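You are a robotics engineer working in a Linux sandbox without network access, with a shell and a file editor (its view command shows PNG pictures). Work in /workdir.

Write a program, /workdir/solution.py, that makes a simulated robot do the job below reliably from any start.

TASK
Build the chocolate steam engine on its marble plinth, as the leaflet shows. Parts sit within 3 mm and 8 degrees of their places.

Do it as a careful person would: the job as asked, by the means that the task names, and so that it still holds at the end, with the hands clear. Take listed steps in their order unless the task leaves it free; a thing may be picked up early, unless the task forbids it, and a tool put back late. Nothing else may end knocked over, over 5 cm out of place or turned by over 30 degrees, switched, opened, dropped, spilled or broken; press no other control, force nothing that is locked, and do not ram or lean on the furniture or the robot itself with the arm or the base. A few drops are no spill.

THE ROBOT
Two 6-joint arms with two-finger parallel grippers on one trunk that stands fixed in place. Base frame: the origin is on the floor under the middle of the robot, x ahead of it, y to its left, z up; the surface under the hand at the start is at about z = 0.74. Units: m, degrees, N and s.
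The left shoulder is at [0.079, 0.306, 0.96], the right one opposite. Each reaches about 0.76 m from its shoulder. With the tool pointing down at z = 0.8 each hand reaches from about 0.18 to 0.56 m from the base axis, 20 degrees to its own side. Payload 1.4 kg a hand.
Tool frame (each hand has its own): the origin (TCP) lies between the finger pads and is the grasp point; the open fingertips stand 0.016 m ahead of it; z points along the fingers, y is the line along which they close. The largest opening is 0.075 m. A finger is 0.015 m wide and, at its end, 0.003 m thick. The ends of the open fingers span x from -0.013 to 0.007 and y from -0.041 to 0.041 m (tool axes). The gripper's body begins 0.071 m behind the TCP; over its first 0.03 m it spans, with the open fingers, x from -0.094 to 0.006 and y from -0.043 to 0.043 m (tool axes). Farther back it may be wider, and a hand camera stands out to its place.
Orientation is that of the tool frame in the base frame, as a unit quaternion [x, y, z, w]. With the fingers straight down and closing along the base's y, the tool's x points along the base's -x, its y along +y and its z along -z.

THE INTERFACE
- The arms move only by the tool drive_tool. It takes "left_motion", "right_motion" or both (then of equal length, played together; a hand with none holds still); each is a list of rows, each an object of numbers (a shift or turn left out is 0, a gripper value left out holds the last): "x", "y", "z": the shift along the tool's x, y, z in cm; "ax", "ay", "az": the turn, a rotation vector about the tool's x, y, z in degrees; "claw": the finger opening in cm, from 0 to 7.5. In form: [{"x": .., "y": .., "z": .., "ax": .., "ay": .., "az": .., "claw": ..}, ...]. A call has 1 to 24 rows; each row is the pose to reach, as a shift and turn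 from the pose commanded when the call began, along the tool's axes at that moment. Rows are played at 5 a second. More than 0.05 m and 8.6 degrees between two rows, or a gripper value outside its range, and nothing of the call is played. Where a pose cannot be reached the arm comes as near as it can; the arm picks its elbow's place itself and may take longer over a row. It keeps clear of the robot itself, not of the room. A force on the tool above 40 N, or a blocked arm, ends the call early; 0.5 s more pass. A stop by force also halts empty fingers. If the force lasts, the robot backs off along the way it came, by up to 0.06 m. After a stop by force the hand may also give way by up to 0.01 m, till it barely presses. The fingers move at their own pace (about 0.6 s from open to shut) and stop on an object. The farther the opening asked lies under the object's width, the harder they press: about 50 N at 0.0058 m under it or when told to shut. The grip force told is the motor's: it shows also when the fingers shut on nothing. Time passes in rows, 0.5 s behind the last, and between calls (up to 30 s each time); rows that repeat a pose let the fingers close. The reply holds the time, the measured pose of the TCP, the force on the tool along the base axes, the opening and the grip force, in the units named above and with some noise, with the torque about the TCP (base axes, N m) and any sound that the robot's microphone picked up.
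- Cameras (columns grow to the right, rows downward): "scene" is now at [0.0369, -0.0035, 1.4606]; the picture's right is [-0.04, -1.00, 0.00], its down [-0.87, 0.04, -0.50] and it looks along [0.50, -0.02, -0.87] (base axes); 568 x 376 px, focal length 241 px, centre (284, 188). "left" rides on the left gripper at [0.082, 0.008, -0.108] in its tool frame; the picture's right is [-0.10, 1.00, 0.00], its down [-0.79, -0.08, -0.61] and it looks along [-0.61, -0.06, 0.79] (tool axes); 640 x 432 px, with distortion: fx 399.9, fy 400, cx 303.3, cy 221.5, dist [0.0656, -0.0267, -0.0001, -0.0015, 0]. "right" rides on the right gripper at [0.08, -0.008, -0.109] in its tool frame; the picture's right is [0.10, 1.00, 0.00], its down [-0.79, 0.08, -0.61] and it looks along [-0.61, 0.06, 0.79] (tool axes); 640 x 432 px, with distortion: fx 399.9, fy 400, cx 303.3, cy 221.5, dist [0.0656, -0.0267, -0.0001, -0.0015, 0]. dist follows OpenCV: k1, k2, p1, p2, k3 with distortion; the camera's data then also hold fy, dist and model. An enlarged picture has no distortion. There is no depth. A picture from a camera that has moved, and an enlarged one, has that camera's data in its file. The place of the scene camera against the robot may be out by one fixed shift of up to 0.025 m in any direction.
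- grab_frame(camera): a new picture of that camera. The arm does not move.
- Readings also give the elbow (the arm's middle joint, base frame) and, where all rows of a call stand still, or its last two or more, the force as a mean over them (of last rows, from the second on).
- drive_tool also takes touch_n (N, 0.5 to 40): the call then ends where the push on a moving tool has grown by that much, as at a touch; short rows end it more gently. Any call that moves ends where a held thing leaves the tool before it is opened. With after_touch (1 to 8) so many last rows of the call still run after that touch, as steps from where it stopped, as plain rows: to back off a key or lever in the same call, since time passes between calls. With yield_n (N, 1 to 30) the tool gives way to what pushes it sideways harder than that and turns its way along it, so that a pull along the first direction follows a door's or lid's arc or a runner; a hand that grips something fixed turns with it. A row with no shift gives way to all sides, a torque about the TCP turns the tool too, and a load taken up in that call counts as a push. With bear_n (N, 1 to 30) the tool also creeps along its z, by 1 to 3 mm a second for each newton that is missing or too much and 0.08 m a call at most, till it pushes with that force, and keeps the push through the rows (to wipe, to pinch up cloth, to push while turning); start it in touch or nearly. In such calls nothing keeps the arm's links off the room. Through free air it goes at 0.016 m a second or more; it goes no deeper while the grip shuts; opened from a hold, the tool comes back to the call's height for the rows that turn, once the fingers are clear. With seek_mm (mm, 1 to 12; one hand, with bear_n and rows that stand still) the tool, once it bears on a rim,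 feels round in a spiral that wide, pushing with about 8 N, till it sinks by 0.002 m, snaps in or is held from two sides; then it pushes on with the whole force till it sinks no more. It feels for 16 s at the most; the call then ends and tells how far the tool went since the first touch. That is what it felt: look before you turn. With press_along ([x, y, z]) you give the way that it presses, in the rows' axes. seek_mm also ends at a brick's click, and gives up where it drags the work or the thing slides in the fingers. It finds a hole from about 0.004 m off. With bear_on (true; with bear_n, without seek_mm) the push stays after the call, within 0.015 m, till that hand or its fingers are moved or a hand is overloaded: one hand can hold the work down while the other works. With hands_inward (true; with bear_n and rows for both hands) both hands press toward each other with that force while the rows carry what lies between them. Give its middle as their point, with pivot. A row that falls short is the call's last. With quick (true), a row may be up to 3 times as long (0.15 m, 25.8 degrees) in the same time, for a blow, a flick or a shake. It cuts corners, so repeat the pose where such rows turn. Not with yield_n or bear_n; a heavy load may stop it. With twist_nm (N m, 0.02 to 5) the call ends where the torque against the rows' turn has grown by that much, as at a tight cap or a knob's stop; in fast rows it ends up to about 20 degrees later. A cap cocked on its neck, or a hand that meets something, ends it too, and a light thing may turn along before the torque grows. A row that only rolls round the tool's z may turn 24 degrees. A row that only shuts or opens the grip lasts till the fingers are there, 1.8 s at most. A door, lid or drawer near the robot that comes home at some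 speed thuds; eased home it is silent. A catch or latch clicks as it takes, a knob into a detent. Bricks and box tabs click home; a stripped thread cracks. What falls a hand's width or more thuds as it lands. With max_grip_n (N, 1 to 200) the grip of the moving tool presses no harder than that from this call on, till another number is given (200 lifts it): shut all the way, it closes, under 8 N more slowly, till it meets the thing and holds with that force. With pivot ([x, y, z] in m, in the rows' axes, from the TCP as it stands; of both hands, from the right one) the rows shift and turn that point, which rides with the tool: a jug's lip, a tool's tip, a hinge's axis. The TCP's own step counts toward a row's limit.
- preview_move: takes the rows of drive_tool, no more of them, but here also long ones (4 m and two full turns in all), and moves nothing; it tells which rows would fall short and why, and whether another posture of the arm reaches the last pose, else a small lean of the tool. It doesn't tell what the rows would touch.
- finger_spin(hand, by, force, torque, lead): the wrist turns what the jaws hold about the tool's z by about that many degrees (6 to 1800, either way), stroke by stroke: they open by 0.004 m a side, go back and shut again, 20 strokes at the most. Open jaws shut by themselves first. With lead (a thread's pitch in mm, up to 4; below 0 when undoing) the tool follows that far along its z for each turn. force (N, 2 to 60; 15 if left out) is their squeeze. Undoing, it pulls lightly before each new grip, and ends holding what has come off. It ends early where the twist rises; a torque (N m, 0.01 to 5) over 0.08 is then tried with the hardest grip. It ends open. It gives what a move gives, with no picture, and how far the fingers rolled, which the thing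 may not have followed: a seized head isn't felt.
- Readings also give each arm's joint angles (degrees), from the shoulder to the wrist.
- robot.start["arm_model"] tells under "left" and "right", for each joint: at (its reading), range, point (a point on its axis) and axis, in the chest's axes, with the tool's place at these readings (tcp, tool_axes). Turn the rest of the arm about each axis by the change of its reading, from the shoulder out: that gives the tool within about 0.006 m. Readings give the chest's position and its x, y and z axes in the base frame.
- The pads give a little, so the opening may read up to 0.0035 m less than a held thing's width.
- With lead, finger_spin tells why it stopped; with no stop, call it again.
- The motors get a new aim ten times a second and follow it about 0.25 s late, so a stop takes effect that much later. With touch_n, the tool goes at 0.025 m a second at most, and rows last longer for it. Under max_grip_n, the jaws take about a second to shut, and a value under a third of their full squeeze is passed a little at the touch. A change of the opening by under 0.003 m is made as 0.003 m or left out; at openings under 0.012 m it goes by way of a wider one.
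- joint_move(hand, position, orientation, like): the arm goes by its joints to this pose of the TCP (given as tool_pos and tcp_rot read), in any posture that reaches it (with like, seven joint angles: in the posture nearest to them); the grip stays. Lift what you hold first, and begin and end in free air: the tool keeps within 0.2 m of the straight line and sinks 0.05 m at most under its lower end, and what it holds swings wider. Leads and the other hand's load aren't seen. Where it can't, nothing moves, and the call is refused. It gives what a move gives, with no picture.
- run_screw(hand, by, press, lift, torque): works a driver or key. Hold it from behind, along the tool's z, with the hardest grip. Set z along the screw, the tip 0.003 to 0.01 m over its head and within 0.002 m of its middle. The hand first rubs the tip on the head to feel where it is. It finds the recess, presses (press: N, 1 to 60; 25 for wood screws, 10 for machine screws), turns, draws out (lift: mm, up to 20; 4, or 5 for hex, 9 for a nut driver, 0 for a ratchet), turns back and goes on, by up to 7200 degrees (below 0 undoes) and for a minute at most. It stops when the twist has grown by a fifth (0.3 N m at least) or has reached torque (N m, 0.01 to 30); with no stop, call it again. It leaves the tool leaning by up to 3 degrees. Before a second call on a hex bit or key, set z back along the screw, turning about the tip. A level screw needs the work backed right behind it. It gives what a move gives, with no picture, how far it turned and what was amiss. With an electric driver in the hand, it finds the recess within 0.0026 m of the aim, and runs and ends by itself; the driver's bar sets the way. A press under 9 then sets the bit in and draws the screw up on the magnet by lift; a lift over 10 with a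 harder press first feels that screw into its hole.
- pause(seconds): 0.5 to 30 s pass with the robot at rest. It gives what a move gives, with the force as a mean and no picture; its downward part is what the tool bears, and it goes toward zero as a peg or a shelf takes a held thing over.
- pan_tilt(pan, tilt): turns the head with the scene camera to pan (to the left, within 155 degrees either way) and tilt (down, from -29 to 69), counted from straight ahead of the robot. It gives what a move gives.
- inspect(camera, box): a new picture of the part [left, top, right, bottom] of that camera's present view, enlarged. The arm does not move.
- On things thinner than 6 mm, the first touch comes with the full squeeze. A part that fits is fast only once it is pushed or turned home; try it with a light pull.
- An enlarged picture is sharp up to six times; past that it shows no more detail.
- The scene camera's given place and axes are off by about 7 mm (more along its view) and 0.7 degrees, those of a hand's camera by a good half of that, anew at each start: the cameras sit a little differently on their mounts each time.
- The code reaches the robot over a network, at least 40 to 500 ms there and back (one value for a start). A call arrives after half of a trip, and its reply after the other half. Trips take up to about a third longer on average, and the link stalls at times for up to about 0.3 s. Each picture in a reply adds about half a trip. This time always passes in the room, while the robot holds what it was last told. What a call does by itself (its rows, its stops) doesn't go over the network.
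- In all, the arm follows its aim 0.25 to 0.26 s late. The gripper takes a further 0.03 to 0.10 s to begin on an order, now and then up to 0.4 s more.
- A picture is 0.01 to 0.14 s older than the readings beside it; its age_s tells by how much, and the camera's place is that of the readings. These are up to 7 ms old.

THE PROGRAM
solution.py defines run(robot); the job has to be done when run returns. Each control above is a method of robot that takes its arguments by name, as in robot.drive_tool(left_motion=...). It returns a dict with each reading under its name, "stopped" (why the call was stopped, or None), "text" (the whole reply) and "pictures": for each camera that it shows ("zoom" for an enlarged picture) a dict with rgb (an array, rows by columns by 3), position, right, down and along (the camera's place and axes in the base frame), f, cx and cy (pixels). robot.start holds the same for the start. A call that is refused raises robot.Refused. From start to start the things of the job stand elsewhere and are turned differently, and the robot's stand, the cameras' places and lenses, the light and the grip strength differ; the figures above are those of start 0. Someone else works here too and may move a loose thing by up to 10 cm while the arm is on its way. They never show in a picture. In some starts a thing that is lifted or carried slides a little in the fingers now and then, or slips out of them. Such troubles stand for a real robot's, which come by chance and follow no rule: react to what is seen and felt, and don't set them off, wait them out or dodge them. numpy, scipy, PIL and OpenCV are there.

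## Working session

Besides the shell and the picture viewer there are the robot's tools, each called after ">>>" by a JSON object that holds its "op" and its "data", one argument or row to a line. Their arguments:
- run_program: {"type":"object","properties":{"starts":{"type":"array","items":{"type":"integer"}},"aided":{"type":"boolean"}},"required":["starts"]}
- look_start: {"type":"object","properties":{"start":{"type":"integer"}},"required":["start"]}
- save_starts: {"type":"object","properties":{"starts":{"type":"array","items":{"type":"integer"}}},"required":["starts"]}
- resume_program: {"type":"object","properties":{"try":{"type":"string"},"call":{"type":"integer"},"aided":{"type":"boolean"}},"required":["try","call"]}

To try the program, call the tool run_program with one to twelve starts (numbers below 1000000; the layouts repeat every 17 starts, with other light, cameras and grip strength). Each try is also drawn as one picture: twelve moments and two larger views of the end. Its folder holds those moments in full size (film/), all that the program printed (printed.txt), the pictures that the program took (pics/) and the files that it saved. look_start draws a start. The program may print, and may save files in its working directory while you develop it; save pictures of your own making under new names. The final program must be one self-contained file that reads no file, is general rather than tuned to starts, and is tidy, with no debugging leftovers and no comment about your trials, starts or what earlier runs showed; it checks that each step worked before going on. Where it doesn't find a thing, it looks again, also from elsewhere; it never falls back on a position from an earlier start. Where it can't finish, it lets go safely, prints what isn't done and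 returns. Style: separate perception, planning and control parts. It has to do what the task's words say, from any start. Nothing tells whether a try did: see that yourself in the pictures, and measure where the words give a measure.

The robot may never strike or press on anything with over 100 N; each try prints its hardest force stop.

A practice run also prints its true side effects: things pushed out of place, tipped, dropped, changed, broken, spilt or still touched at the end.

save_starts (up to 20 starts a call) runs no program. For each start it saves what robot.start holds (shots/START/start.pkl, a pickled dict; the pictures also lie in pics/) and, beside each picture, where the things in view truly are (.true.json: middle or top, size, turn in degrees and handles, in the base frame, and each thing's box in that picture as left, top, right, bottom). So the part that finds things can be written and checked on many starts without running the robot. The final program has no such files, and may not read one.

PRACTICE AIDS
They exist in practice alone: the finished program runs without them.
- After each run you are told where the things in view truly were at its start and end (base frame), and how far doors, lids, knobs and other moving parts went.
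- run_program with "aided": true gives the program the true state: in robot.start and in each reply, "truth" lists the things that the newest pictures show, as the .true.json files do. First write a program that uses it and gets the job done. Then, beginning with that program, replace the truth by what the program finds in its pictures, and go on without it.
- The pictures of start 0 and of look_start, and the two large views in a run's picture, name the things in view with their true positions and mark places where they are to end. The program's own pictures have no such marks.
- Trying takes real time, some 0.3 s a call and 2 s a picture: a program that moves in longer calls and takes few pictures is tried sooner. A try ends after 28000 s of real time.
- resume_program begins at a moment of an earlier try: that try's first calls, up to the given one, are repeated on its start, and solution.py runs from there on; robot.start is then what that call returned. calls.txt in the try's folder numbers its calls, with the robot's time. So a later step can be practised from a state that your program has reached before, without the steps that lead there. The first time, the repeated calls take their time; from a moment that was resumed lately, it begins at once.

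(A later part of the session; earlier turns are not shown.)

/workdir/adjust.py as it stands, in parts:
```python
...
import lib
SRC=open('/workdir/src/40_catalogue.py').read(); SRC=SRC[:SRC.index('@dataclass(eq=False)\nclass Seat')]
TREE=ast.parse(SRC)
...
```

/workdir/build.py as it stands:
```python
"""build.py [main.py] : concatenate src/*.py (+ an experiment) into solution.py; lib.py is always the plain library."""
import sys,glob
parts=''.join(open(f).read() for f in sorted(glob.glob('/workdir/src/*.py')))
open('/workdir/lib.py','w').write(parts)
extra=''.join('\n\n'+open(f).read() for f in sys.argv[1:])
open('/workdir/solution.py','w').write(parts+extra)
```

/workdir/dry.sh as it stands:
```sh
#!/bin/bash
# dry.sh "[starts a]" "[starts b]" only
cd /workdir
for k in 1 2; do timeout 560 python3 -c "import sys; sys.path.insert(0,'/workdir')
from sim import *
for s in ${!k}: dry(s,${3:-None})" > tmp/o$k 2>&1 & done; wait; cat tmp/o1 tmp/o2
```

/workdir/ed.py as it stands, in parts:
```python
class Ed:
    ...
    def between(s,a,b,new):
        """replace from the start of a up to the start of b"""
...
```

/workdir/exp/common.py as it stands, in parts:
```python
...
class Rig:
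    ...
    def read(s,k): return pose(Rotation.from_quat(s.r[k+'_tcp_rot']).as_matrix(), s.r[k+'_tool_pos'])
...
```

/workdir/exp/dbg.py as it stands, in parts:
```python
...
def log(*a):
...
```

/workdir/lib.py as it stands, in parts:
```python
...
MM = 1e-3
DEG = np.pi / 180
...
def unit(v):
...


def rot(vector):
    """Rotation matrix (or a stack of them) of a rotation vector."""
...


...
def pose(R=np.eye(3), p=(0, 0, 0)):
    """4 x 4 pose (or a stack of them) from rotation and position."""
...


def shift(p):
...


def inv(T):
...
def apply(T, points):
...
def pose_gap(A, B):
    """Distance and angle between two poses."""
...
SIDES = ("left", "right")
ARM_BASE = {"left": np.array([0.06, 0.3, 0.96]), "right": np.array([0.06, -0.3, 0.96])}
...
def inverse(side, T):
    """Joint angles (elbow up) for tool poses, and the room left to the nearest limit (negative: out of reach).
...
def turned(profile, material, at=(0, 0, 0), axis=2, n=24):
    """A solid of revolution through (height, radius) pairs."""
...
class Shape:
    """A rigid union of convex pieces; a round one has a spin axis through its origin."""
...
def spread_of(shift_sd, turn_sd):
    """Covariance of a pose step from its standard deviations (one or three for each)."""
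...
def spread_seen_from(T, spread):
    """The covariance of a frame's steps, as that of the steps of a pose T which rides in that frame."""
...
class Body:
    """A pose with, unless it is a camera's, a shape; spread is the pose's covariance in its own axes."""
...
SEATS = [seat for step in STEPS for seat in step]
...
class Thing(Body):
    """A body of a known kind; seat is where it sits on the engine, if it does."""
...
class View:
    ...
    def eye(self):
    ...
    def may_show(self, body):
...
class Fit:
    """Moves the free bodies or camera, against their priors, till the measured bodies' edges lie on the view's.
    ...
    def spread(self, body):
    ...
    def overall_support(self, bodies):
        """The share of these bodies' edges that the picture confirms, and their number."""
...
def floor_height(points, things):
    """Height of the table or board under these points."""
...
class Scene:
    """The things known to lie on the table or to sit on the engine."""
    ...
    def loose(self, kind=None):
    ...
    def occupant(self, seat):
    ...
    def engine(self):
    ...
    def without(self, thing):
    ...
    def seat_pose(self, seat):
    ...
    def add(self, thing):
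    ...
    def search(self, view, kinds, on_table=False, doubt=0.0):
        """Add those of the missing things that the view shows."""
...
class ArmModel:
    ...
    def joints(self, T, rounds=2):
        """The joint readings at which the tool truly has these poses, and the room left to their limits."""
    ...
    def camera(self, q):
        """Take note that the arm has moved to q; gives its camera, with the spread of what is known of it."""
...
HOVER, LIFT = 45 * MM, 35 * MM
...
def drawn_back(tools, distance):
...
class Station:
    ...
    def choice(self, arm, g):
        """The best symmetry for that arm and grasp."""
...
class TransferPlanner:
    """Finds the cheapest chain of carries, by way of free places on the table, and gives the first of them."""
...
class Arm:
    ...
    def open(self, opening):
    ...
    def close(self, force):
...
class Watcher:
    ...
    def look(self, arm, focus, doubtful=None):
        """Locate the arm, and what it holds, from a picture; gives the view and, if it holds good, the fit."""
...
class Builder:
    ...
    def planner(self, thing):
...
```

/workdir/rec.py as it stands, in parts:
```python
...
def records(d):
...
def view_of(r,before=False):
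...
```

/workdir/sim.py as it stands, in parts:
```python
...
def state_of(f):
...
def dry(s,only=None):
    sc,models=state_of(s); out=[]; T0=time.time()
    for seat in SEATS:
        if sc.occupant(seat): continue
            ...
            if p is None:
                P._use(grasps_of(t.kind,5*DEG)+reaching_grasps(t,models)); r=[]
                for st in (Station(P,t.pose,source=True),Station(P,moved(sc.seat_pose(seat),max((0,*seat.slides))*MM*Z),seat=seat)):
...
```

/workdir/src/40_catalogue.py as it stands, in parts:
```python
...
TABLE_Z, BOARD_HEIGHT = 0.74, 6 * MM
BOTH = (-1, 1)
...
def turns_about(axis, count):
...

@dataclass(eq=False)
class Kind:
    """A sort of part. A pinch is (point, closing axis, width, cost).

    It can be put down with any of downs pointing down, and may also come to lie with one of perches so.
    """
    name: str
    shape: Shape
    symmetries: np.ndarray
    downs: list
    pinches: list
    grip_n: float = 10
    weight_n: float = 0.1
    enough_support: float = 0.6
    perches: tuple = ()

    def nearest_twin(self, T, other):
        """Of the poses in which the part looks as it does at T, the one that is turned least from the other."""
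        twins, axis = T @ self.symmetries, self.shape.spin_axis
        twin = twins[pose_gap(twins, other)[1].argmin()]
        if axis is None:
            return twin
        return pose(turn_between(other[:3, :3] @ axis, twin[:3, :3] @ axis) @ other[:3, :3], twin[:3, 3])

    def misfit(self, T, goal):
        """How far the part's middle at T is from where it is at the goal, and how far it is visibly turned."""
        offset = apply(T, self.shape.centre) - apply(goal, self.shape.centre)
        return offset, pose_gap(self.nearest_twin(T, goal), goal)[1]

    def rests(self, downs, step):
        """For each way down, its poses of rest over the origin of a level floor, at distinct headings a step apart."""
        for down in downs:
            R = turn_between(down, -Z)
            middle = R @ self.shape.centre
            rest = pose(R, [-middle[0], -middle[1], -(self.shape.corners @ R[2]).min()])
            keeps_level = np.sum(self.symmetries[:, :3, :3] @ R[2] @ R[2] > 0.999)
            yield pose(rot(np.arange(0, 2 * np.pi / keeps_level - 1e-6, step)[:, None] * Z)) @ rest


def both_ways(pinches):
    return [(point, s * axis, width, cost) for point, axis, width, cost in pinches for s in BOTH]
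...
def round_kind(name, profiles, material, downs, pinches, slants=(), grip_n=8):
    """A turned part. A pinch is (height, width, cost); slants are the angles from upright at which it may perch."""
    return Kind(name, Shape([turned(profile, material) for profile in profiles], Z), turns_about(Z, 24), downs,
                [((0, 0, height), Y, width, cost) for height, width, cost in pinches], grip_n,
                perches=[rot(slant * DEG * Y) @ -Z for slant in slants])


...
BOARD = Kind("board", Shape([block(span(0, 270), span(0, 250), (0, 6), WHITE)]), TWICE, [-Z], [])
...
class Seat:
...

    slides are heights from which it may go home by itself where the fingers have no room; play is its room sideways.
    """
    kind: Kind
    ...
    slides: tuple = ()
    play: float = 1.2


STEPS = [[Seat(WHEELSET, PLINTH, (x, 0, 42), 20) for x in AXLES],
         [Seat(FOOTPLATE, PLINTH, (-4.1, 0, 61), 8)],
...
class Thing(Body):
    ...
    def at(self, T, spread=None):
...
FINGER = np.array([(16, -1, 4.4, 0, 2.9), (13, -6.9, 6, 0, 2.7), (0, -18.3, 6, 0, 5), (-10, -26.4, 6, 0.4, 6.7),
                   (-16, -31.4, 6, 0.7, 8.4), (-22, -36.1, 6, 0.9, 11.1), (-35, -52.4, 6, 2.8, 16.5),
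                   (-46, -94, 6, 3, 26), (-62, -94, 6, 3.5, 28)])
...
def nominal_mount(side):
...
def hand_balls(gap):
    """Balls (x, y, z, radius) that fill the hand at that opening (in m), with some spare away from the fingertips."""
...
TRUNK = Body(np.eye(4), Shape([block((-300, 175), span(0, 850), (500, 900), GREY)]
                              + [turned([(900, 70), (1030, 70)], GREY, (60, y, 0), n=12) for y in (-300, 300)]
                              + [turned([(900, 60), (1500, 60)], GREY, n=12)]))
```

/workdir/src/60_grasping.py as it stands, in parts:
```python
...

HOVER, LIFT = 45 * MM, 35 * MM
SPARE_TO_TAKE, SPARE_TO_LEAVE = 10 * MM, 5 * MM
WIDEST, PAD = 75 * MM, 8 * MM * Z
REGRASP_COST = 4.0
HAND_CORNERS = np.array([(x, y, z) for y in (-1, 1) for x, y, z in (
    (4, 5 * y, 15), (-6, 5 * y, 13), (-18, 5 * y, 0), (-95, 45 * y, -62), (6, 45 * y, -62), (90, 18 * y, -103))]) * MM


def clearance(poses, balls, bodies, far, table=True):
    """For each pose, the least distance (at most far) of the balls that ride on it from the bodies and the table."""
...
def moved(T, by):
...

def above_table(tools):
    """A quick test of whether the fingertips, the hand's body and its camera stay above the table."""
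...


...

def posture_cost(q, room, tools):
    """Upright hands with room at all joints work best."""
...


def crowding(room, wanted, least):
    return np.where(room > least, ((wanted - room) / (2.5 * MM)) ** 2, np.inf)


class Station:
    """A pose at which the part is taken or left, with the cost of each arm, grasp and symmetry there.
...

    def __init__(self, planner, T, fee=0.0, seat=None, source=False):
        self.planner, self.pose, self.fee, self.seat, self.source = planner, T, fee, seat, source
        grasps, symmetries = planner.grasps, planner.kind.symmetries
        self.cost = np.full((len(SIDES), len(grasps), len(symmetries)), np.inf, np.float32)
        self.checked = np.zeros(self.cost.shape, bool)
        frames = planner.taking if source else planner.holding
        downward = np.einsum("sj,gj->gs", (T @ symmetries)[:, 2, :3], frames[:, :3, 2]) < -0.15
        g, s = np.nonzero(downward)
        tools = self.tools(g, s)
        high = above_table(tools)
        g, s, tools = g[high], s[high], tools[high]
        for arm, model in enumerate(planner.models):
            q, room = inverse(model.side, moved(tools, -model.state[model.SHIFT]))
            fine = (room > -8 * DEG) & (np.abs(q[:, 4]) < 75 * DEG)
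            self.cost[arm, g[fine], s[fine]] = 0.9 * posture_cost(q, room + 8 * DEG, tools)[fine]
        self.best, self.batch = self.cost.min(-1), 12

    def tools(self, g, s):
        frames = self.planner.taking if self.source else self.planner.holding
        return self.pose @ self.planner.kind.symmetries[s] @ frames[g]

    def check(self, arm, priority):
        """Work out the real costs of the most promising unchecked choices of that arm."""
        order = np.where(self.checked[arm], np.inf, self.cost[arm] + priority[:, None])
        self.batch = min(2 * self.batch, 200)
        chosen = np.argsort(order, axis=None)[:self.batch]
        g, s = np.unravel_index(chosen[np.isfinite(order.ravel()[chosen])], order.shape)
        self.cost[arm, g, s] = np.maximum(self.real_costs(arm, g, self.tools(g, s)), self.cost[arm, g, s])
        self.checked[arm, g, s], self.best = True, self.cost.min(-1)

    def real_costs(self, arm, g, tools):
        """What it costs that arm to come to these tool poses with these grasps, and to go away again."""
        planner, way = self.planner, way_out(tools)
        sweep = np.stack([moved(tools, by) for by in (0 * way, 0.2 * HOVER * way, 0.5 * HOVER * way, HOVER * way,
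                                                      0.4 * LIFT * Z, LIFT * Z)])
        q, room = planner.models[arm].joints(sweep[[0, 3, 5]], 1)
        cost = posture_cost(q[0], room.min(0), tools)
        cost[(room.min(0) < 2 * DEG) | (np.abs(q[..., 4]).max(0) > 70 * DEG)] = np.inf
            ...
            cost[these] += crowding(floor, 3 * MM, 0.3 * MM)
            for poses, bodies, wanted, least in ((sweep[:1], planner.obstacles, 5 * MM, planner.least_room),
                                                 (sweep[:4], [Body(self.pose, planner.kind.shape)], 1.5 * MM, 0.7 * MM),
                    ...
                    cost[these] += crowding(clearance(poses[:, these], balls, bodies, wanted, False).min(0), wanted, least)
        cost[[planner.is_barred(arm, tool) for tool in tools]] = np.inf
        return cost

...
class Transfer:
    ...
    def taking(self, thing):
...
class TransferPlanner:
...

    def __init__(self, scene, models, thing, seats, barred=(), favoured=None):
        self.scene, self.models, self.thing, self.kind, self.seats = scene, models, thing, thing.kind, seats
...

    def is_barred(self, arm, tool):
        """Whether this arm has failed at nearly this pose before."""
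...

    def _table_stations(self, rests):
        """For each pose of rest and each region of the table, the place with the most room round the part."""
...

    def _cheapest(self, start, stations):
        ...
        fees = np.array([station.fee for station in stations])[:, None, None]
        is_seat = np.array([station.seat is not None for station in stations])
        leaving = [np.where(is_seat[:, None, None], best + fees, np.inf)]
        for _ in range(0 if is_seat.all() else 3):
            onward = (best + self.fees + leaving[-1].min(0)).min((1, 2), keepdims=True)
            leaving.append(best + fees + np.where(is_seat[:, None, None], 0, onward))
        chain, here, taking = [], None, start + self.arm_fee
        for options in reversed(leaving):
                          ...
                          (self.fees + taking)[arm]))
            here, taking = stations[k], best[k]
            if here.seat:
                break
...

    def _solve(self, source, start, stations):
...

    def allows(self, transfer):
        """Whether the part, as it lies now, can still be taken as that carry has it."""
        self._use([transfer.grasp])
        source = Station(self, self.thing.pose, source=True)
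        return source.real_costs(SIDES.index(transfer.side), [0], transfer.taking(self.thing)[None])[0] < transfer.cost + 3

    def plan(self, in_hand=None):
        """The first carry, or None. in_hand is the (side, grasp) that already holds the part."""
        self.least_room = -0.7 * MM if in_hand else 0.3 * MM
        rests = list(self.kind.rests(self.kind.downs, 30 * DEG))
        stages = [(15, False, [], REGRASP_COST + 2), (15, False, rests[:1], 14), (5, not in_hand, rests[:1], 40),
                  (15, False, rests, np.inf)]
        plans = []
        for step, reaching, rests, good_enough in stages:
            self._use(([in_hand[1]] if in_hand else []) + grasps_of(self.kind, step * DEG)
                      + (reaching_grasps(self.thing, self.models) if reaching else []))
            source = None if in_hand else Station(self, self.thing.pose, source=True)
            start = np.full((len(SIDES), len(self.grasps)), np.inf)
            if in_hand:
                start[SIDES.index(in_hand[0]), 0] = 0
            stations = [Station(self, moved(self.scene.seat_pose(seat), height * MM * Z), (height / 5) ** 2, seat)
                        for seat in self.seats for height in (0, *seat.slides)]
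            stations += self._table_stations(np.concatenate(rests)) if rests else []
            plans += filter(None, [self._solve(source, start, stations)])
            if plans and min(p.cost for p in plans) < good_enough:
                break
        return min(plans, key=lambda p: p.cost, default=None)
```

View /workdir/tmp/a.png

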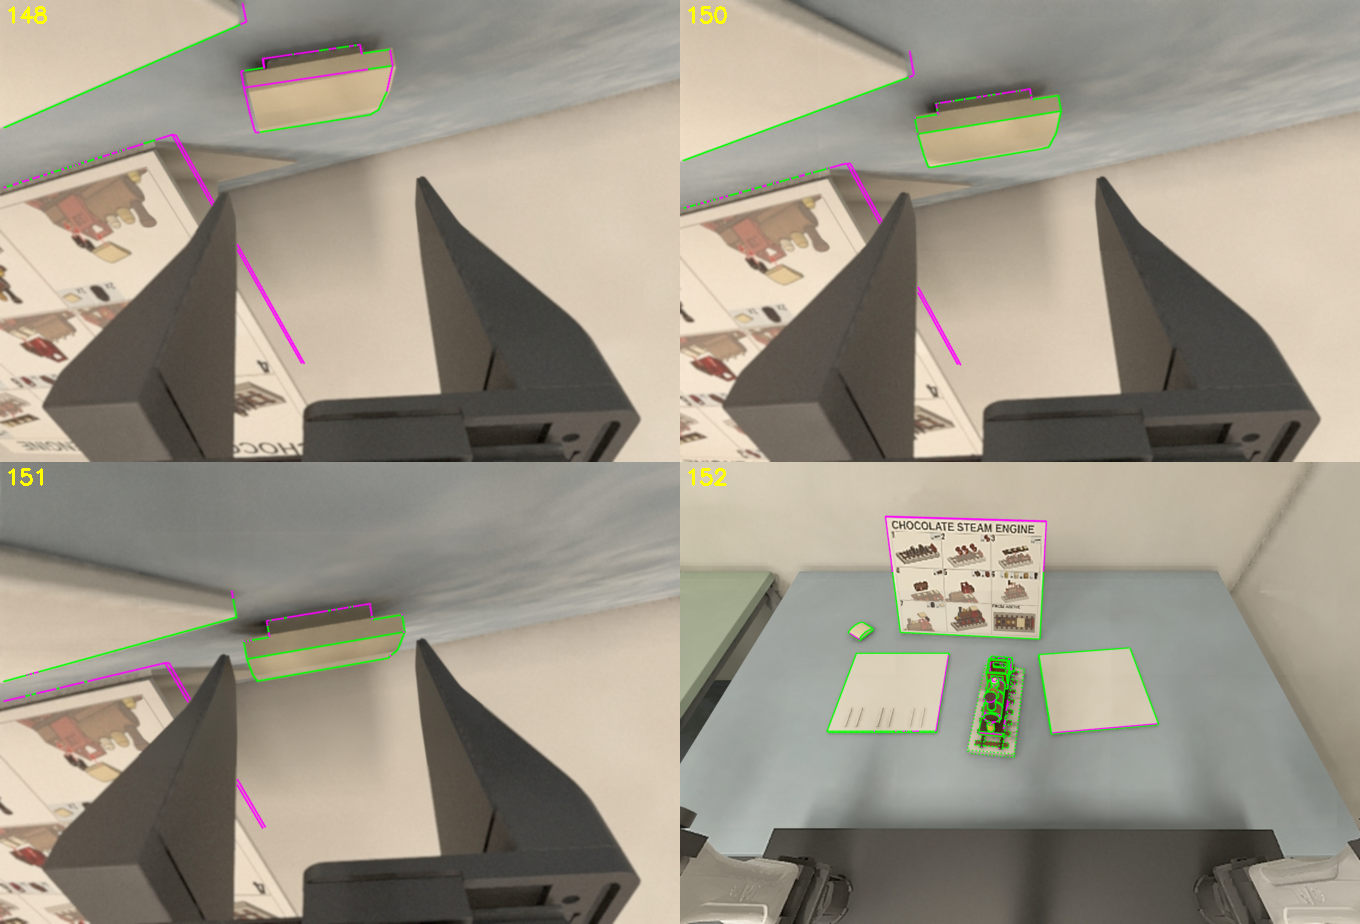

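```bash
cd /workdir && cat > tmp/t.py <<'E'
from rec import *
import re
for d in sorted(glob.glob('runs/017_*')):
    d=d[5:]; R=records(d); L=open(f'runs/{d}/log.txt').read().split('\n'); o=[]; seen=set()
    for i,l in enumerate(L):
        if 'LOWERED' in l:
            n=int(re.search(r'look(\d+)',L[i-1]).group(1))-1; r=R[n]
            if not r['held'] or r['held'][0] in seen: continue
            seen.add(r['held'][0])
            v,T,h=view_of(r); sc=Scene(); sc.things=T; shown=[t for t in T if v.may_show(t)]; eng=[t for t in sc.engine() if t in shown]
            v.camera.spread=spread_of(20*MM,5*DEG); f=Fit(v,shown,eng,[v.camera],reaches=[1.2*MM]) if eng else None
            C=spread_seen_from(inv(r['mount'])@h.pose,f.spread(v.camera)) if f else np.eye(6)
            s=unit(v.eye-(v.camera.pose@inv(r['mount'])@h.pose)[:3,3])
            o.append(f"{h.kind.name[:4]} {f.overall_support(eng)[1]:.0f}/{np.sqrt(np.linalg.eigvalsh(C[:3,:3])[-1])*1e3:.1f}/e{np.arcsin(s[2])/DEG:.0f}")
    print(d,' | '.join(o))
E
python3 -c "exec(open('tmp/t.py').read())"; grep -h identified runs/01[67]_*/log.txt | awk -F'[][]' '{split($4,a," "); d=sqrt(a[1]^2+a[2]^2+a[3]^2); if(d>12) print}' | cut -c1-100
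```

```text
017_start17 whee 248/0.3/e54 | foot 21/24.4/e27 | boil 146/0.6/e46 | bunk 330/0.3/e59 | cab 331/0.3/e60 | lamp 593/0.2/e14 | funn 195/0.9/e25 | stea 682/0.3/e32 | sand 489/0.3/e8 | truf 646/0.3/e58 | roof 1046/0.1/e13
017_start20 whee 290/0.3/e54 | foot 56/1.0/e76 | boil 140/0.5/e60 | bunk 370/0.3/e31 | cab 476/0.4/e41 | lamp 587/0.3/e77 | funn 730/0.2/e82 | stea 602/0.4/e31 | sand 989/0.3/e34 | truf 279/0.4/e47 | roof 1252/0.1/e47
017_start22 whee 245/0.3/e56 | foot 18/23.8/e29
017_start23 whee 250/0.3/e54 | foot 44/20.0/e44 | boil 180/0.5/e47 | bunk 965/0.2/e19 | cab 558/0.4/e39 | lamp 652/0.3/e72 | funn 903/0.2/e32 | stea 661/0.4/e29 | sand 1047/0.1/e-0 | truf 450/0.4/e34
017_start26 whee 286/0.3/e55 | foot 53/0.7/e59 | boil 132/0.5/e72 | bunk 826/0.2/e32 | cab 642/0.2/e57 | lamp 583/0.3/e74 | funn 839/0.3/e33 | sand 793/0.1/e0
017_start28 whee 244/0.3/e53 | foot 57/0.6/e56 | boil 188/0.4/e58 | bunk 324/0.3/e46 | cab 321/0.4/e50 | lamp 482/0.3/e58 | funn 415/0.3/e16 | stea 649/0.3/e16 | sand 714/0.2/e58 | truf 591/0.3/e33 | roof 479/0.3/e14
017_start29 whee 227/0.3/e54 | foot 0/22.8/e16 | boil 169/0.4/e60 | bunk 355/0.3/e45 | cab 553/0.2/e59
017_start30 whee 305/0.3/e68 | foot 55/0.6/e59 | boil 109/0.6/e46 | bunk 413/0.3/e30 | cab 468/0.3/e46 | lamp 477/0.3/e61 | funn 898/0.2/e59 | stea 603/0.4/e14 | sand 651/0.3/e45 | truf 897/0.1/e85 | roof 484/2.0/e14
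[ 625] identified truffle [37.9 -59.9 1.5] 3.1
[ 415] identified lamp [71.7 -12.9 -0.7] 2.6
[  94] identified wheelset [-60.5 -22.4 0.] 11.6
[ 489] identified funnel [83.1 4.9 -7.] 81.4 views 2
[ 351] identified footplate [34.1 53.1 -8.2] 4.6 views 1
[  54] identified wheelset [-71. -2.3 -1.8] 16.7 views 1
[ 547] identified lamp [-45.8 -42.4 0.3] 2.7 views 2
```

```bash
cd /workdir && cp -r src old/src_c6 && cat ed.py && cat > tmp/e.py <<'E'
exec(open('/workdir/ed.py').read())
with Ed('60_grasping.py') as R:
    R('''REGRASP_COST = 4.0
''','''REGRASP_COST, FAILURE_COST, STRANDED_COST = 4.0, 8.0, 100.0
''')
    R.between('@dataclass(eq=False)\nclass Grasp:','def above_table','''@dataclass(eq=False)
class Grasp:
    """The tool's pose in the part's frame; risk is the cost of its coming off if that pose is missed.

    askew is how the part turns, in the tool frame, as the fingers close.
    """
    tool: np.ndarray
    width: float
    cost: float = 0.0
    risk: float = 0.0
    askew: np.ndarray = field(default_factory=lambda: np.eye(4))
    spare: float = SPARE_TO_TAKE

    @property
    def opening(self):
        return min(self.width + self.spare, WIDEST)


def overlap(shape, point, axis, width, tools):
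    """By how much each of these tool poses may be missed before a pad is off the face that it is to press."""
    ways = turns_about(Y, 24)[:, :3, 2].T
    pad = np.array([(x, 0, z) for z, *ends in FINGER[:5, :3] for x in ends]) * MM
    margins = []
    for side in BOTH:
        contact = point + side * axis * width / 2
        pieces = [piece for piece in shape.pieces if np.maximum(piece.low - contact, contact - piece.high).max() < 8 * MM]
        heights = [side * (piece.corners - contact) @ axis for piece in pieces]
        face = np.vstack([piece.corners[height > -0.7 * MM] for piece, height in zip(pieces, heights)])
        margins.append((pad @ ways).max(0) - (apply(inv(tools), face) @ ways).min(1))
    return np.min(margins, (0, 2))


@functools.cache
def grasps_of(kind, step):
    """All ways, step apart, to pinch a part so that only the pads touch it."""
    grasps = []
    for point, axis, width, cost in kind.pinches:
        point, width, across = np.array(point) * MM, width * MM, unit(np.cross(axis, Z if abs(axis[2]) < 0.7 else Y))
        around = rot(np.arange(0, 2 * np.pi - 1e-6, step)[:, None] * axis) @ np.stack([across, axis, np.cross(across, axis)], 1)
        for depth, shallow in PAD_DEPTHS:
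            tools = pose(around, point) @ shift(np.array([0.3 * (13 - depth) - 1, 0, -depth]) * MM)
            tools = tools[clearance(tools, hand_balls(width), [Body(np.eye(4), kind.shape)], 1 * MM, False) > -0.8 * MM]
            if len(tools):
                risks = 3 * np.maximum(1 - overlap(kind.shape, point, axis, width, tools) / (12 * MM), 0) ** 2
                grasps += [Grasp(tool, width, cost + shallow, risk) for tool, risk in zip(tools, risks)]
    return grasps


''')
    R('''WIDEST, PAD = 75 * MM, 8 * MM * Z
''','''WIDEST, PAD = 75 * MM, 8 * MM * Z
PAD_DEPTHS = (13, 0.6), (9, 0.2), (4, 0.0), (-2, 0.0)  # where the pads press, in mm ahead of the TCP, and the cost
''')
    R('''HAND_CORNERS = np.array([(x, y, z) for y in (-1, 1) for x, y, z in (
    (4, 5 * y, 15), (-6, 5 * y, 13), (-18, 5 * y, 0), (-95, 45 * y, -62), (6, 45 * y, -62), (90, 18 * y, -103))]) * MM
''','')
    R.between('def above_table','def posture_cost','''def heights_above_table(tools, openings):
    """A quick estimate of how high the fingertips, and the hand's body with its camera, are."""
    up, height = tools[..., 2, :3], tools[..., 2, 3] - TABLE_Z
    tips = np.array([(3.5, 0, 15.5), (-6, 0, 13), (-18, 0, 0), (6, 0, 12)]) * MM
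    bulk = np.array([(x, s * y, z) for x, y, z in ((-95, 45, -62), (6, 45, -62), (98, 18, -110)) for s in BOTH]) * MM
    return height + (up @ tips.T).min(-1) - np.abs(up[..., 1]) * openings / 2, height + (up @ bulk.T).min(-1)


def stakes(T):
    """How much more a failed grasp counts where the part might be pushed out of reach."""
    out = min(np.linalg.norm((T[:3, 3] - base)[:2]) for base in ARM_BASE.values())
    return np.interp(out, (0.56, 0.68), (1, 6))


def hazard(risks, bulk_heights, room):
    """What may spoil the taking of a part: little overlap, the camera close to the table, the arm at its limits."""
    return risks + 1.5 * np.maximum(1 - bulk_heights / (12 * MM), 0) ** 2 + np.maximum(1 - room / (10 * DEG), 0) ** 2


def reaching_grasps(T, kind, models, most=400):
    """For a part at the edge of reach: the best pinches in fine steps, which may also come at it askew."""
    grasps = grasps_of(kind, 3 * DEG)
    turns = np.array([(a, 0, b) for a in range(-30, 31, 10) for b in range(-30, 31, 10) if np.hypot(a, b) < 33]) * DEG
    askew, angles = shift(PAD) @ pose(rot(turns)) @ shift(-PAD), np.linalg.norm(turns, axis=1)
    square = T @ kind.symmetries[:, None] @ np.array([g.tool for g in grasps])
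    outward = np.max([square[..., :3, 2] @ unit((T[:3, 3] - base) * (1, 1, 0)) for base in ARM_BASE.values()], 0)
    s, g = np.nonzero((square[..., 2, 2] < -0.1) & (outward > 0.3))
    tools = square[s, g, None] @ askew
    widths, costs, risks = np.array([(grasp.width, grasp.cost, grasp.risk) for grasp in grasps]).T[..., None]
    spares, risks = SPARE_TO_TAKE + 0.7 * np.minimum(widths, 40 * MM) * angles, risks + (angles / (25 * DEG)) ** 2
    tips, bulk = heights_above_table(tools, (widths + spares)[g])
    k, a = np.nonzero((tips > 1 * MM) & (bulk > 1 * MM))
    room = np.max([m.joints(tools[k, a], 1)[1] for m in models], 0)
    best = np.full(spares.shape, np.inf)
    np.minimum.at(best, (g[k], a), np.where(room > 2 * DEG, hazard(risks[g[k], a], bulk[k, a], room), np.inf))
    chosen = np.argsort(stakes(T) * best + costs, axis=None)[:min(most, np.isfinite(best).sum())]
    return [Grasp(grasps[k].tool, grasps[k].width, grasps[k].cost, risks[k, a], askew[a], spares[k, a])
            for k, a in zip(*np.unravel_index(chosen, best.shape))]


''')
    R.between('    def __init__(self, planner, T, fee=0.0','    def check(self','''    def __init__(self, planner, T, fee=0.0, seat=None, source=False):
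        self.planner, self.pose, self.fee, self.seat, self.source = planner, T, fee, seat, source
        self.frames = planner.taking if source else planner.holding
        self.openings = planner.openings if source else planner.widths + SPARE_TO_LEAVE
        self.least_height = 0.3 * MM if source or seat else -MOST_DROP
        self.cost = np.full((len(SIDES), len(self.frames), len(planner.kind.symmetries)), np.inf, np.float32)
        self.checked = np.zeros(self.cost.shape, bool)
        g, s = np.nonzero(np.einsum("sj,gj->gs", (T @ planner.kind.symmetries)[:, 2, :3], self.frames[:, :3, 2]) < -0.15)
        high = np.minimum(*heights_above_table(self.tools(g, s), self.openings[g])) > self.least_height - 1 * MM
        g, s = g[high], s[high]
        tools = self.tools(g, s)
        for arm, model in enumerate(planner.models):
            q, room = inverse(model.side, moved(tools, -model.state[model.SHIFT]))
            fine = (room > -8 * DEG) & (np.abs(q[:, 4]) < 75 * DEG)
            self.cost[arm, g[fine], s[fine]] = 0.9 * self.posture_costs(g, tools, q, room + 8 * DEG)[fine]
        self.best, self.batch = self.cost.min(-1), 12

    def tools(self, g, s):
        return self.pose @ self.planner.kind.symmetries[s] @ self.frames[g]

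    def posture_costs(self, g, tools, q, room):
        """Upright hands with room at all joints work best; over a seat the camera should see well what matters."""
        tilt = np.arccos(np.clip(-tools[:, 2, 2], -1, 1))
        cost = (tilt / (45 * DEG)) ** 2 + (q[:, 4] / (55 * DEG)) ** 4 + 2 * np.maximum(1 - room / (15 * DEG), 0) ** 2
        if self.source:
            bulk = heights_above_table(tools, self.openings[g])[1]
            return cost + stakes(self.pose) * hazard(self.planner.risks[g], bulk, room)
        if self.seat:
            sight = tools[:, :3, :3] @ unit(nominal_mount("left")[:3, 3] * (1, 0, 1))
            tight = self.pose[:3, :3] @ self.seat.tight
            return cost + 2 * np.maximum(1 - sight[:, 2] / 0.6, 0) ** 2 + 8 * np.sum(np.cross(tools[:, :3, 1], tight) ** 2, 1)
        return cost

''')
    R.between('        cost = posture_cost(q[0], room.min(0), tools)','            for poses, bodies, wanted','''        cost = self.posture_costs(g, tools, q[0], room.min(0)) + FAILURE_COST * planner.failures_near(arm, tools)
        cost[(room.min(0) < 2 * DEG) | (np.abs(q[..., 4]).max(0) > 70 * DEG)] = np.inf
        openings = np.round(self.openings[g], 3)
        for opening in np.unique(openings[np.isfinite(cost)]):
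            these, balls = np.flatnonzero((openings == opening) & np.isfinite(cost)), hand_balls(opening)
            cost[these] += crowding(clearance(tools[these], balls, planner.boards, 3 * MM), 3 * MM, self.least_height)
''')
    R('''        cost[[planner.is_barred(arm, tool) for tool in tools]] = np.inf
''','')
    R.between('def posture_cost(q','def crowding','')
    R('''HOVER, LIFT = 45 * MM, 35 * MM''','''HOVER, LIFT, MOST_DROP = 45 * MM, 35 * MM, 6 * MM''')
    R.between('    def __init__(self, scene, models, thing, seats, barred','    def _table_stations','''    def __init__(self, scene, models, thing, seats, failures=(), favoured=None):
        self.scene, self.models, self.thing, self.kind, self.seats = scene, models, thing, thing.kind, seats
        self.boards = [t for t in scene.things if t.kind is BOARD]
        self.obstacles = [t for t in scene.without(thing) if t.kind is not BOARD] + [TRUNK]
        self.failures, self.least_room, self.stranded_cost = failures, 0.3 * MM, np.inf
        self.arm_fee = np.array([[0.0 if favoured in (None, side) else 0.4] for side in SIDES])
        corners = thing.corners
        self.sunk = max((floor_height(corners, self.boards) - corners[:, 2]).max(), 0) * Z

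    def failures_near(self, arm, tools):
        """How often this arm has failed at nearly each of these poses."""
        gaps = [pose_gap(tools, T) for side, T in self.failures if side == SIDES[arm]]
        return sum((distance < 8 * MM) & (angle < 20 * DEG) for distance, angle in gaps)

    def _use(self, grasps):
        self.grasps = grasps
        self.holding = np.array([g.tool for g in grasps])
        self.taking = np.array([g.tool @ g.askew for g in grasps])
        self.widths, self.openings, self.fees, self.risks = np.array([(g.width, g.opening, g.cost, g.risk) for g in grasps]).T

    def _source(self):
        return Station(self, moved(self.thing.pose, self.sunk), source=True)

''')
    R('''        leaving = [np.where(is_seat[:, None, None], best + fees, np.inf)]
        for _ in range(0 if is_seat.all() else 3):
            onward = (best + self.fees + leaving[-1].min(0)).min((1, 2), keepdims=True)
            leaving.append(best + fees + np.where(is_seat[:, None, None], 0, onward))
''','''        leaving = [np.where(is_seat[:, None, None], best + fees, np.inf)]
        for _ in range(0 if is_seat.all() else 3):
            onward = (best + self.fees + self.risks + leaving[-1].min(0)).min((1, 2), keepdims=True)
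            leaving.append(best + fees + np.where(is_seat[:, None, None], 0, onward))
''')
    R('''            here, taking = stations[k], best[k]
            if here.seat:''','''            here, taking = stations[k], best[k] + self.risks
            if here.seat or here.final:''')
    R('''        is_seat = np.array([station.seat is not None for station in stations])''','''        is_seat = np.array([station.final for station in stations])''')
    R('''            if here.seat or here.final:''','''            if here.final:''')
    R('''        self.planner, self.pose, self.fee, self.seat, self.source = planner, T, fee, seat, source
''','''        self.planner, self.pose, self.fee, self.seat, self.source = planner, T, fee, seat, source
        self.final = seat is not None
''')
    R(''', self.least_room, self.stranded_cost = failures, 0.3 * MM, np.inf''',''', self.least_room = failures, 0.3 * MM''')
    R('REGRASP_COST, FAILURE_COST, STRANDED_COST = 4.0, 8.0, 100.0','REGRASP_COST, FAILURE_COST = 4.0, 8.0')
    R.between('    def allows(self','\n\n\n# ====' if False else '    def plan(self','''    def allows(self, transfer):
        """Whether the part, as it lies now, can still be taken as that carry has it."""
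        self._use([transfer.grasp])
        tool = moved(transfer.taking(self.thing), self.sunk)
        return self._source().real_costs(SIDES.index(transfer.side), [0], tool[None])[0] < transfer.cost + 1

''')
    s=R.s if hasattr(R,'s') else None
E
python3 tmp/e.py && python3 - <<'E'
p='/workdir/src/60_grasping.py'; s=open(p).read()
s=s.replace('is_seat','final')
s=s[:s.index('    def plan(self')]+'''    def plan(self, in_hand=None):
        """The first carry, or None. in_hand is the (side, grasp) that already holds the part.

        A part in the hand that has no way to a seat is to be left on the table.
        """
        self.least_room = -0.7 * MM if in_hand else 0.3 * MM
        rests = list(self.kind.rests(self.kind.downs, 30 * DEG))
        stages = [(15, [], REGRASP_COST + 2), (15, rests[:1], 12), (5, rests[:1], 40), (15, rests, np.inf)]
        plans = []
        for step, rests, good_enough in stages:
            grasps = grasps_of(self.kind, step * DEG)
            if in_hand:
                grasps = [in_hand[1]] + grasps
            elif good_enough > 12 and stakes(self.thing.pose) > 1:
                grasps = grasps + reaching_grasps(moved(self.thing.pose, self.sunk), self.kind, self.models)
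            self._use(grasps)
            source = None if in_hand else self._source()
            start = np.full((len(SIDES), len(grasps)), np.inf)
            if in_hand:
                start[SIDES.index(in_hand[0]), 0] = 0
            stations = [Station(self, moved(self.scene.seat_pose(seat), height * MM * Z), (height / 5) ** 2, seat)
                        for seat in self.seats for height in (0, *seat.slides)]
            stations += self._table_stations(np.concatenate(rests)) if rests else []
            plans += filter(None, [self._solve(source, start, stations)])
            if plans and min(p.cost for p in plans) < good_enough:
                break
        if in_hand and not plans:
            for station in stations:
                station.final = True
            return self._solve(None, start, stations)
        return min(plans, key=lambda p: p.cost, default=None)
'''
open(p,'w').write(s)
exec(open('/workdir/ed.py').read())
with Ed('40_catalogue.py') as R:
    R('''    slides are heights from which it may go home by itself where the fingers have no room; play is its room sideways.
    """''','''    slides are heights from which it may go home by itself where the fingers have no room; play is its room sideways;
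    tight is an axis along which it fits so closely that the fingers should centre it.
    """''')
    R('''    play: float = 1.2
''','''    play: float = 1.2
    tight: tuple = (0, 0, 0)
''')
    R('(x, 0, 42), 20) for','(x, 0, 42), 20, tight=(0, 1, 0)) for')
    R('''    return Kind(name, Shape([turned(profile, material) for profile in profiles], Z), turns_about(Z, 24), downs,
                [((0, 0, height), Y, width, cost) for height, width, cost in pinches], grip_n,
                perches=[rot(slant * DEG * Y) @ -Z for slant in slants])''','''    shape = Shape([turned(profile, material) for profile in profiles], Z)
    length = shape.high[2] / MM
    pinches = [((0, 0, height), Y, width, cost) for height, width, cost in pinches]
    return Kind(name, shape, turns_about(Z, 24), downs, pinches + both_ways([((0, 0, length / 2), Z, length, 3)]), grip_n,
                perches=[rot(slant * DEG * Y) @ -Z for slant in slants])''')
E
python3 build.py && sed -i 's/reaching_grasps(t,models)/reaching_grasps(t.pose,t.kind,models)/' sim.py && ./dry.sh "[1,2,4,7,23]" "[8,10,14,15,16]"
```

```text
class Ed:
    def __init__(s,p): s.p='/workdir/src/'+p; s.t=open(s.p).read()
    def __call__(s,a,b):
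        assert s.t.count(a)==1,(s.t.count(a),a); s.t=s.t.replace(a,b); return s
    def between(s,a,b,new):
        """replace from the start of a up to the start of b"""
        assert s.t.count(a)==1,(s.t.count(a),a); i=s.t.index(a); j=s.t.index(b,i+1) if b else len(s.t); s.t=s.t[:i]+new+s.t[j:]; return s
    def __enter__(s): return s
    def __exit__(s,e,*a):
        if e is None: open(s.p,'w').write(s.t)
1 whee:l0 whee:l0 whee:l0 foot:l1 boil:l9(16s) bunk:l1 cab:l3 lamp:r3(9s) funn:r3 stea:r7 sand:r2 truf:l3 truf:l3 roof:l2 32s
2 whee:l0 whee:l0 whee:l0 foot:l8 boil:l0 bunk:r14 cab:l1 lamp:r2 funn:r1 stea:r5 sand:l2 truf:r15(10s)>l6 truf:r29(24s)>l5 roof:l3 41s
4 whee:l15 whee:l15 whee:l12 foot:FAIL[88/485,0/4] boil:l7 bunk:r11(8s)>l2 cab:r8>l4 lamp:r8 funn:l3 stea:l4 sand:l5 truf:r10>l6 truf:l6 roof:l3 34s
7 whee:l0 whee:l0 whee:l1 foot:l8>l2 boil:l24(14s)>r1 bunk:r11 cab:l15(6s)>l1 lamp:r2 funn:r1 stea:r3 sand:l2 truf:r25(5s)>r25>r25>r25> truf:FAIL[0/0,0/1342] roof:l9 44s
23 whee:l0 whee:l0 whee:l1 foot:l1 boil:l0 bunk:r4 cab:l2 lamp:r1 funn:r1 stea:r2 sand:r12>l4 truf:r12>l7 truf:r12(10s)>l8 roof:l10 23s
8 whee:l6>l0 whee:l0 whee:l0 foot:l4 boil:l9(20s)>l0 bunk:r4>l0 cab:l0 lamp:FAIL[725/3408,0/13754] funn:l0 stea:l1 sand:l2 truf:l3 truf:l3 roof:l0 126s
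10 whee:l0 whee:l0 whee:r0 foot:FAIL[0/389,934/1482] boil:l7 bunk:r4 cab:r25 lamp:r8>l1 funn:r6 stea:l2 sand:r2 truf:r3 truf:r6 roof:l1 20s
14 whee:l0 whee:l0 whee:l6>l0 foot:l2 boil:l0 bunk:l0 cab:r3 lamp:r6>l1 funn:l1 stea:l1 sand:r4 truf:r4 truf:l6 roof:l8 11s
15 whee:l0 whee:l2 whee:r0 foot:l4 boil:FAIL[0/572,880/1948] bunk:r1 cab:r1 lamp:r6>l2 funn:r2 stea:r4 truf:r3 truf:r11 roof:r1 23s
16 whee:l2 whee:l7>l1 whee:l0 foot:l8>l2 boil:l4 bunk:r1 cab:r1 lamp:FAIL[6123/8978,0/2016] funn:r5 stea:r6 sand:r4 truf:r4 truf:l3 roof:FAIL[0/0,900/1305] 14s
```

```bash
cd /workdir && cat >> sim.py <<'E'
def until(s,name,nth=0):
    """The scene when that part's turn has come."""
    sc,models=state_of(s)
    for seat in SEATS:
        if sc.occupant(seat): continue
        c=sc.loose(seat.kind)
        if seat.kind.name.startswith(name):
            if nth==0: return sc,models,c[0],seat
            nth-=1
        if not c: sc.things.append(Thing(sc.seat_pose(seat),seat.kind.shape,None,seat.kind,seat)); continue
        c[0].pose=sc.seat_pose(seat); c[0].seat=seat
def why(s,name,where,nth=0,slide=0):
    sc,models,t,seat=until(s,name,nth); P=TransferPlanner(sc,models,t,[seat])
    P._use(grasps_of(t.kind,5*DEG)+(reaching_grasps(moved(t.pose,P.sunk),t.kind,models) if where=='source' else []))
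    st=P._source() if where=='source' else Station(P,moved(sc.seat_pose(seat),slide*MM*Z),seat=seat)
    c=apply(st.pose,t.shape.centre); print(f'== {s} {name} {where} at',(c*1e3).round(),'x-axis',st.pose[:3,0],'z',st.pose[:3,2],'r',[round(np.linalg.norm((c-ARM_BASE[m.side]-m.state[m.SHIFT])[:2])*1e3) for m in models])
    for arm in (0,1):
        g,k=np.nonzero(np.isfinite(st.cost[arm]))
        if not len(g): continue
        tools=st.tools(g,k); q,room=models[arm].joints(tools,1); room2=np.min([models[arm].joints(T,1)[1] for T in (drawn_back(tools,HOVER),moved(tools,LIFT*Z))],0)
        ok=np.flatnonzero((room>0)&(np.abs(q[:,4])<70*DEG)); print(' arm',arm,len(g),'reach',len(ok),'best room',round(room.max()/DEG,1))
        if len(ok)>1500: ok=np.random.default_rng(0).choice(ok,1500,False)
        rows=[]
        for i in ok:
            B=hand_balls(round(st.openings[g[i]],3)); sw=np.stack([drawn_back(tools[i],d*HOVER) for d in (0,.2,.5,1)]+[moved(tools[i],LIFT*.4*Z)])
            d={'floor':clearance(sw[:1],B,P.boards,5*MM)[0],'self':clearance(sw[:4],B,[Body(st.pose,t.shape)],5*MM,False).min()}
            for o in P.obstacles:
                if np.linalg.norm(o.centre-c)<.45 or o is TRUNK: d[getattr(o,'kind',None) and o.kind.name or 'trunk']=min(d.get(getattr(o,'kind',None) and o.kind.name,1),clearance(sw,B,[o],5*MM,False).min())
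            rows.append((min(min(d.values())*1e3,room[i]/DEG-2,room2[i]/DEG-2),i,d))
        for m,i,d in sorted(rows,key=lambda r:-r[0])[:3]:
            print(f'   {m:.1f} room {room[i]/DEG:.0f}/{room2[i]/DEG:.0f} q',(q[i]/DEG).round(),f'tilt {np.arccos(-tools[i,2,2])/DEG:.0f} w{P.widths[g[i]]*1e3:.0f}',{n:round(v*1e3,1) for n,v in d.items() if v<3e-3})
E
cat > tmp/t.py <<'E'
from sim import *
why(4,'foot','seat'); why(10,'foot','source'); why(15,'boil','source'); why(16,'roof','source')
E
cat > tmp/t2.py <<'E'
from sim import *
why(8,'lamp','seat',0,7); why(16,'lamp','seat',0,7); why(7,'truf','seat',0,9); why(7,'truf','seat',1,9); why(7,'truf','source',1)
E
python3 -c "exec(open('tmp/t.py').read())" > tmp/o1 2>&1 & python3 -c "exec(open('tmp/t2.py').read())" > tmp/o2 2>&1; wait; cat tmp/o1 tmp/o2 | sed 's/np.float64//g'
python3 - <<'E'
import cv2,glob,numpy as np
ims=[]
for s in (4,7,8,10,15,16):
    f=sorted(glob.glob(f'/workdir/shots/{s}/pics/*scene.png'))[0]; im=cv2.imread(f)[70:290,110:460]; im=cv2.resize(im,None,fx=1.45,fy=1.45,interpolation=cv2.INTER_CUBIC); cv2.putText(im,str(s),(5,22),0,.7,(0,0,255),2); ims.append(im)
cv2.imwrite('/workdir/tmp/a.png',np.vstack([np.hstack(ims[:3]),np.hstack(ims[3:])]))
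E
```

```text
== 4 foot seat at [639.  89. 810.] x-axis [ 0.01  1.   -0.  ] z [0. 0. 1.] r [613, 707]
 arm 0 4 reach 3 best room 55.4
   -0.6 room 16/8 q [-24.  65.  42.  36.  14. -18.] tilt 35 w27 {'self': (-0.6), 'plinth': (0.9)}
   -0.7 room 36/29 q [-25.  59.  57.  23.  16. -17.] tilt 40 w27 {'self': (-0.7), 'plinth': (0.8)}
   -0.8 room 55/49 q [-26.  55.  67.  12.  18. -16.] tilt 45 w27 {'self': (-0.8), 'plinth': (0.7)}
== 10 foot source at [643. 199. 755.] x-axis [ 0.08  1.   -0.  ] z [-0.  0.  1.] r [595, 767]
 arm 0 389 reach 389 best room 62.5
   -0.4 room 13/9 q [-10.  73.  40.  44.   2.  -4.] tilt 27 w27 {'self': (-0.4)}
   -0.4 room 7/4 q [-12.  79.  32.  52.  40. -61.] tilt 45 w54 {'floor': (-0.4), 'self': (2.9)}
   -0.4 room 10/6 q [-9. 74. 37. 46. -8. 17.] tilt 27 w27 {'self': (-0.4)}
== 15 boil source at [646. -15. 768.] x-axis [ 0.11 -0.99  0.  ] z [ 0. -0.  1.] r [664, 640]
 arm 0 268 reach 241 best room 57.6
   -0.5 room 7/3 q [-35.  76.  33.  28.  29. -29.] tilt 50 w7 {'self': (-0.5)}
   -0.5 room 19/14 q [-30.  70.  45.  20.   3.  -4.] tilt 45 w7 {'self': (-0.5), 'footplate': (0.6)}
   -0.5 room 22/19 q [-36.  71.  47.  14.  32. -27.] tilt 55 w7 {'self': (-0.5)}
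 arm 1 304 reach 288 best room 62.1
   -0.3 room 13/8 q [ 29.  70.  40.  30. -15.  17.] tilt 40 w7 {'self': (-0.3)}
   -0.4 room 19/14 q [ 25.  68.  45.  25.   7. -10.] tilt 40 w7 {'self': (-0.4)}
   -0.4 room 33/28 q [ 30.  64.  55.  16. -17.  16.] tilt 45 w7 {'self': (-0.4)}
== 16 roof source at [805. 239. 749.] x-axis [0.96 0.27 0.  ] z [-0. -0.  1.] r [736, 906]
== 8 lamp seat at [274. 236. 827.] x-axis [ 1.   -0.07 -0.  ] z [ 0. -0.  1.] r [231, 577]
 arm 0 3883 reach 3363 best room 47.1
   -0.4 room 8/8 q [   7.   -9.  154.   29.  -19. -110.] tilt 20 w16 {'self': (2.5), 'boiler': (-0.4)}
   -0.5 room 5/5 q [   3.  -10.  151.   32.  -14. -113.] tilt 15 w16 {'self': (2.5), 'boiler': (-0.5)}
   -0.6 room 20/18 q [ 30.  58. 127.  57. -68. -26.] tilt 80 w16 {'self': (2.5), 'footplate': (-0.5), 'boiler': (-0.6)}
 arm 1 1097 reach 885 best room 73.6
   -0.7 room 42/45 q [ 66.  42. 113. -46.   5.  -4.] tilt 70 w16 {'self': (2.5), 'boiler': (-0.7)}
   -0.7 room 43/46 q [ 66.  41. 113. -45.   5.  -4.] tilt 70 w16 {'self': (2.5), 'boiler': (-0.7)}
   -1.0 room 52/56 q [ 66.  41. 109. -36.   4.  -4.] tilt 65 w16 {'self': (2.5), 'boiler': (-1.0)}
== 16 lamp seat at [647.  25. 827.] x-axis [-1.    0.07  0.  ] z [ 0. -0.  1.] r [637, 656]
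 arm 0 581 reach 504 best room 66.9
   -5.6 room 8/1 q [-29.  69.  34.  38.  14. -18.] tilt 40 w16 {'self': (2.5), 'boiler': (-5.6), 'cab': (-3.2)}
   -5.6 room 9/1 q [-29.  69.  35.  38.  14. -18.] tilt 40 w16 {'self': (2.5), 'boiler': (-5.6), 'cab': (-3.7)}
   -5.6 room 10/2 q [-29.  69.  36.  37.  14. -18.] tilt 40 w16 {'self': (2.5), 'boiler': (-5.6), 'cab': (-4.2)}
 arm 1 466 reach 425 best room 63.8
   -2.7 room 21/18 q [ 15.  76.  48.  -7.  67. -27.] tilt 80 w16 {'self': (2.6), 'boiler': (-2.7)}
   -3.2 room 14/13 q [ 16.  76.  41.   9.  64. -36.] tilt 75 w16 {'self': (2.6), 'boiler': (-3.2)}
   -3.3 room 21/18 q [ 15.  76.  48.  -8.  67. -27.] tilt 80 w16 {'self': (2.5), 'boiler': (-3.3)}
== 7 truf seat at [602.  10. 843.] x-axis [ 0.99 -0.13 -0.  ] z [ 0. -0.  1.] r [617, 629]
 arm 0 687 reach 602 best room 73.4
   -3.4 room 12/1 q [-26.  64.  38.  45.  -8.  11.] tilt 35 w20 {'self': (2.7), 'cab': (-3.4)}
   -3.5 room 26/17 q [-33.  60.  50.  35.  25. -30.] tilt 45 w20 {'self': (2.7), 'cab': (-3.5)}
   -3.5 room 56/51 q [-35.  55.  68.  12.  32. -26.] tilt 55 w20 {'self': (2.6), 'cab': (-3.5), 'bunker': (-1.9)}
 arm 1 633 reach 520 best room 70.6
   1.5 room 23/21 q [ 16.  64.  69. -17.  65. -24.] tilt 80 w20 {'self': (2.7), 'cab': (1.5)}
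   1.4 room 23/21 q [ 16.  64.  69. -18.  65. -24.] tilt 80 w20 {'self': (2.6), 'cab': (1.4)}
   1.3 room 26/24 q [ 16.  63.  65.  -2.  62. -32.] tilt 75 w20 {'self': (2.7), 'cab': (1.3)}
== 7 truf seat at [605.  34. 843.] x-axis [ 0.99 -0.13 -0.  ] z [ 0. -0.  1.] r [609, 644]
 arm 0 805 reach 664 best room 74.0
   -2.5 room 21/11 q [-26.  60.  47.  40.  -0.  -1.] tilt 35 w20 {'self': (2.7), 'cab': (-2.5)}
   -2.7 room 21/11 q [-26.  60.  46.  40.  -0.  -1.] tilt 35 w20 {'self': (2.6), 'cab': (-2.7), 'truffle': (1.1)}
   -2.8 room 22/12 q [-26.  60.  47.  39.  -0.  -1.] tilt 35 w20 {'self': (2.6), 'cab': (-2.8), 'truffle': (1.3)}
 arm 1 537 reach 458 best room 68.3
   -3.7 room 66/59 q [34. 52. 72.  3. -9.  5.] tilt 55 w20 {'self': (2.6), 'cab': (-3.7), 'truffle': (2.7)}
   -3.8 room 7/-1 q [33. 68. 33. 41. -7.  6.] tilt 40 w20 {'self': (2.6), 'cab': (-3.8), 'truffle': (0.9)}
   -3.8 room 48/41 q [31. 55. 64. 13.  5. -6.] tilt 50 w20 {'self': (2.6), 'cab': (-3.8)}
== 7 truf source at [ 783. -384.  752.] x-axis [ 1.   -0.08 -0.  ] z [-0.  0.  1.] r [997, 730]
```

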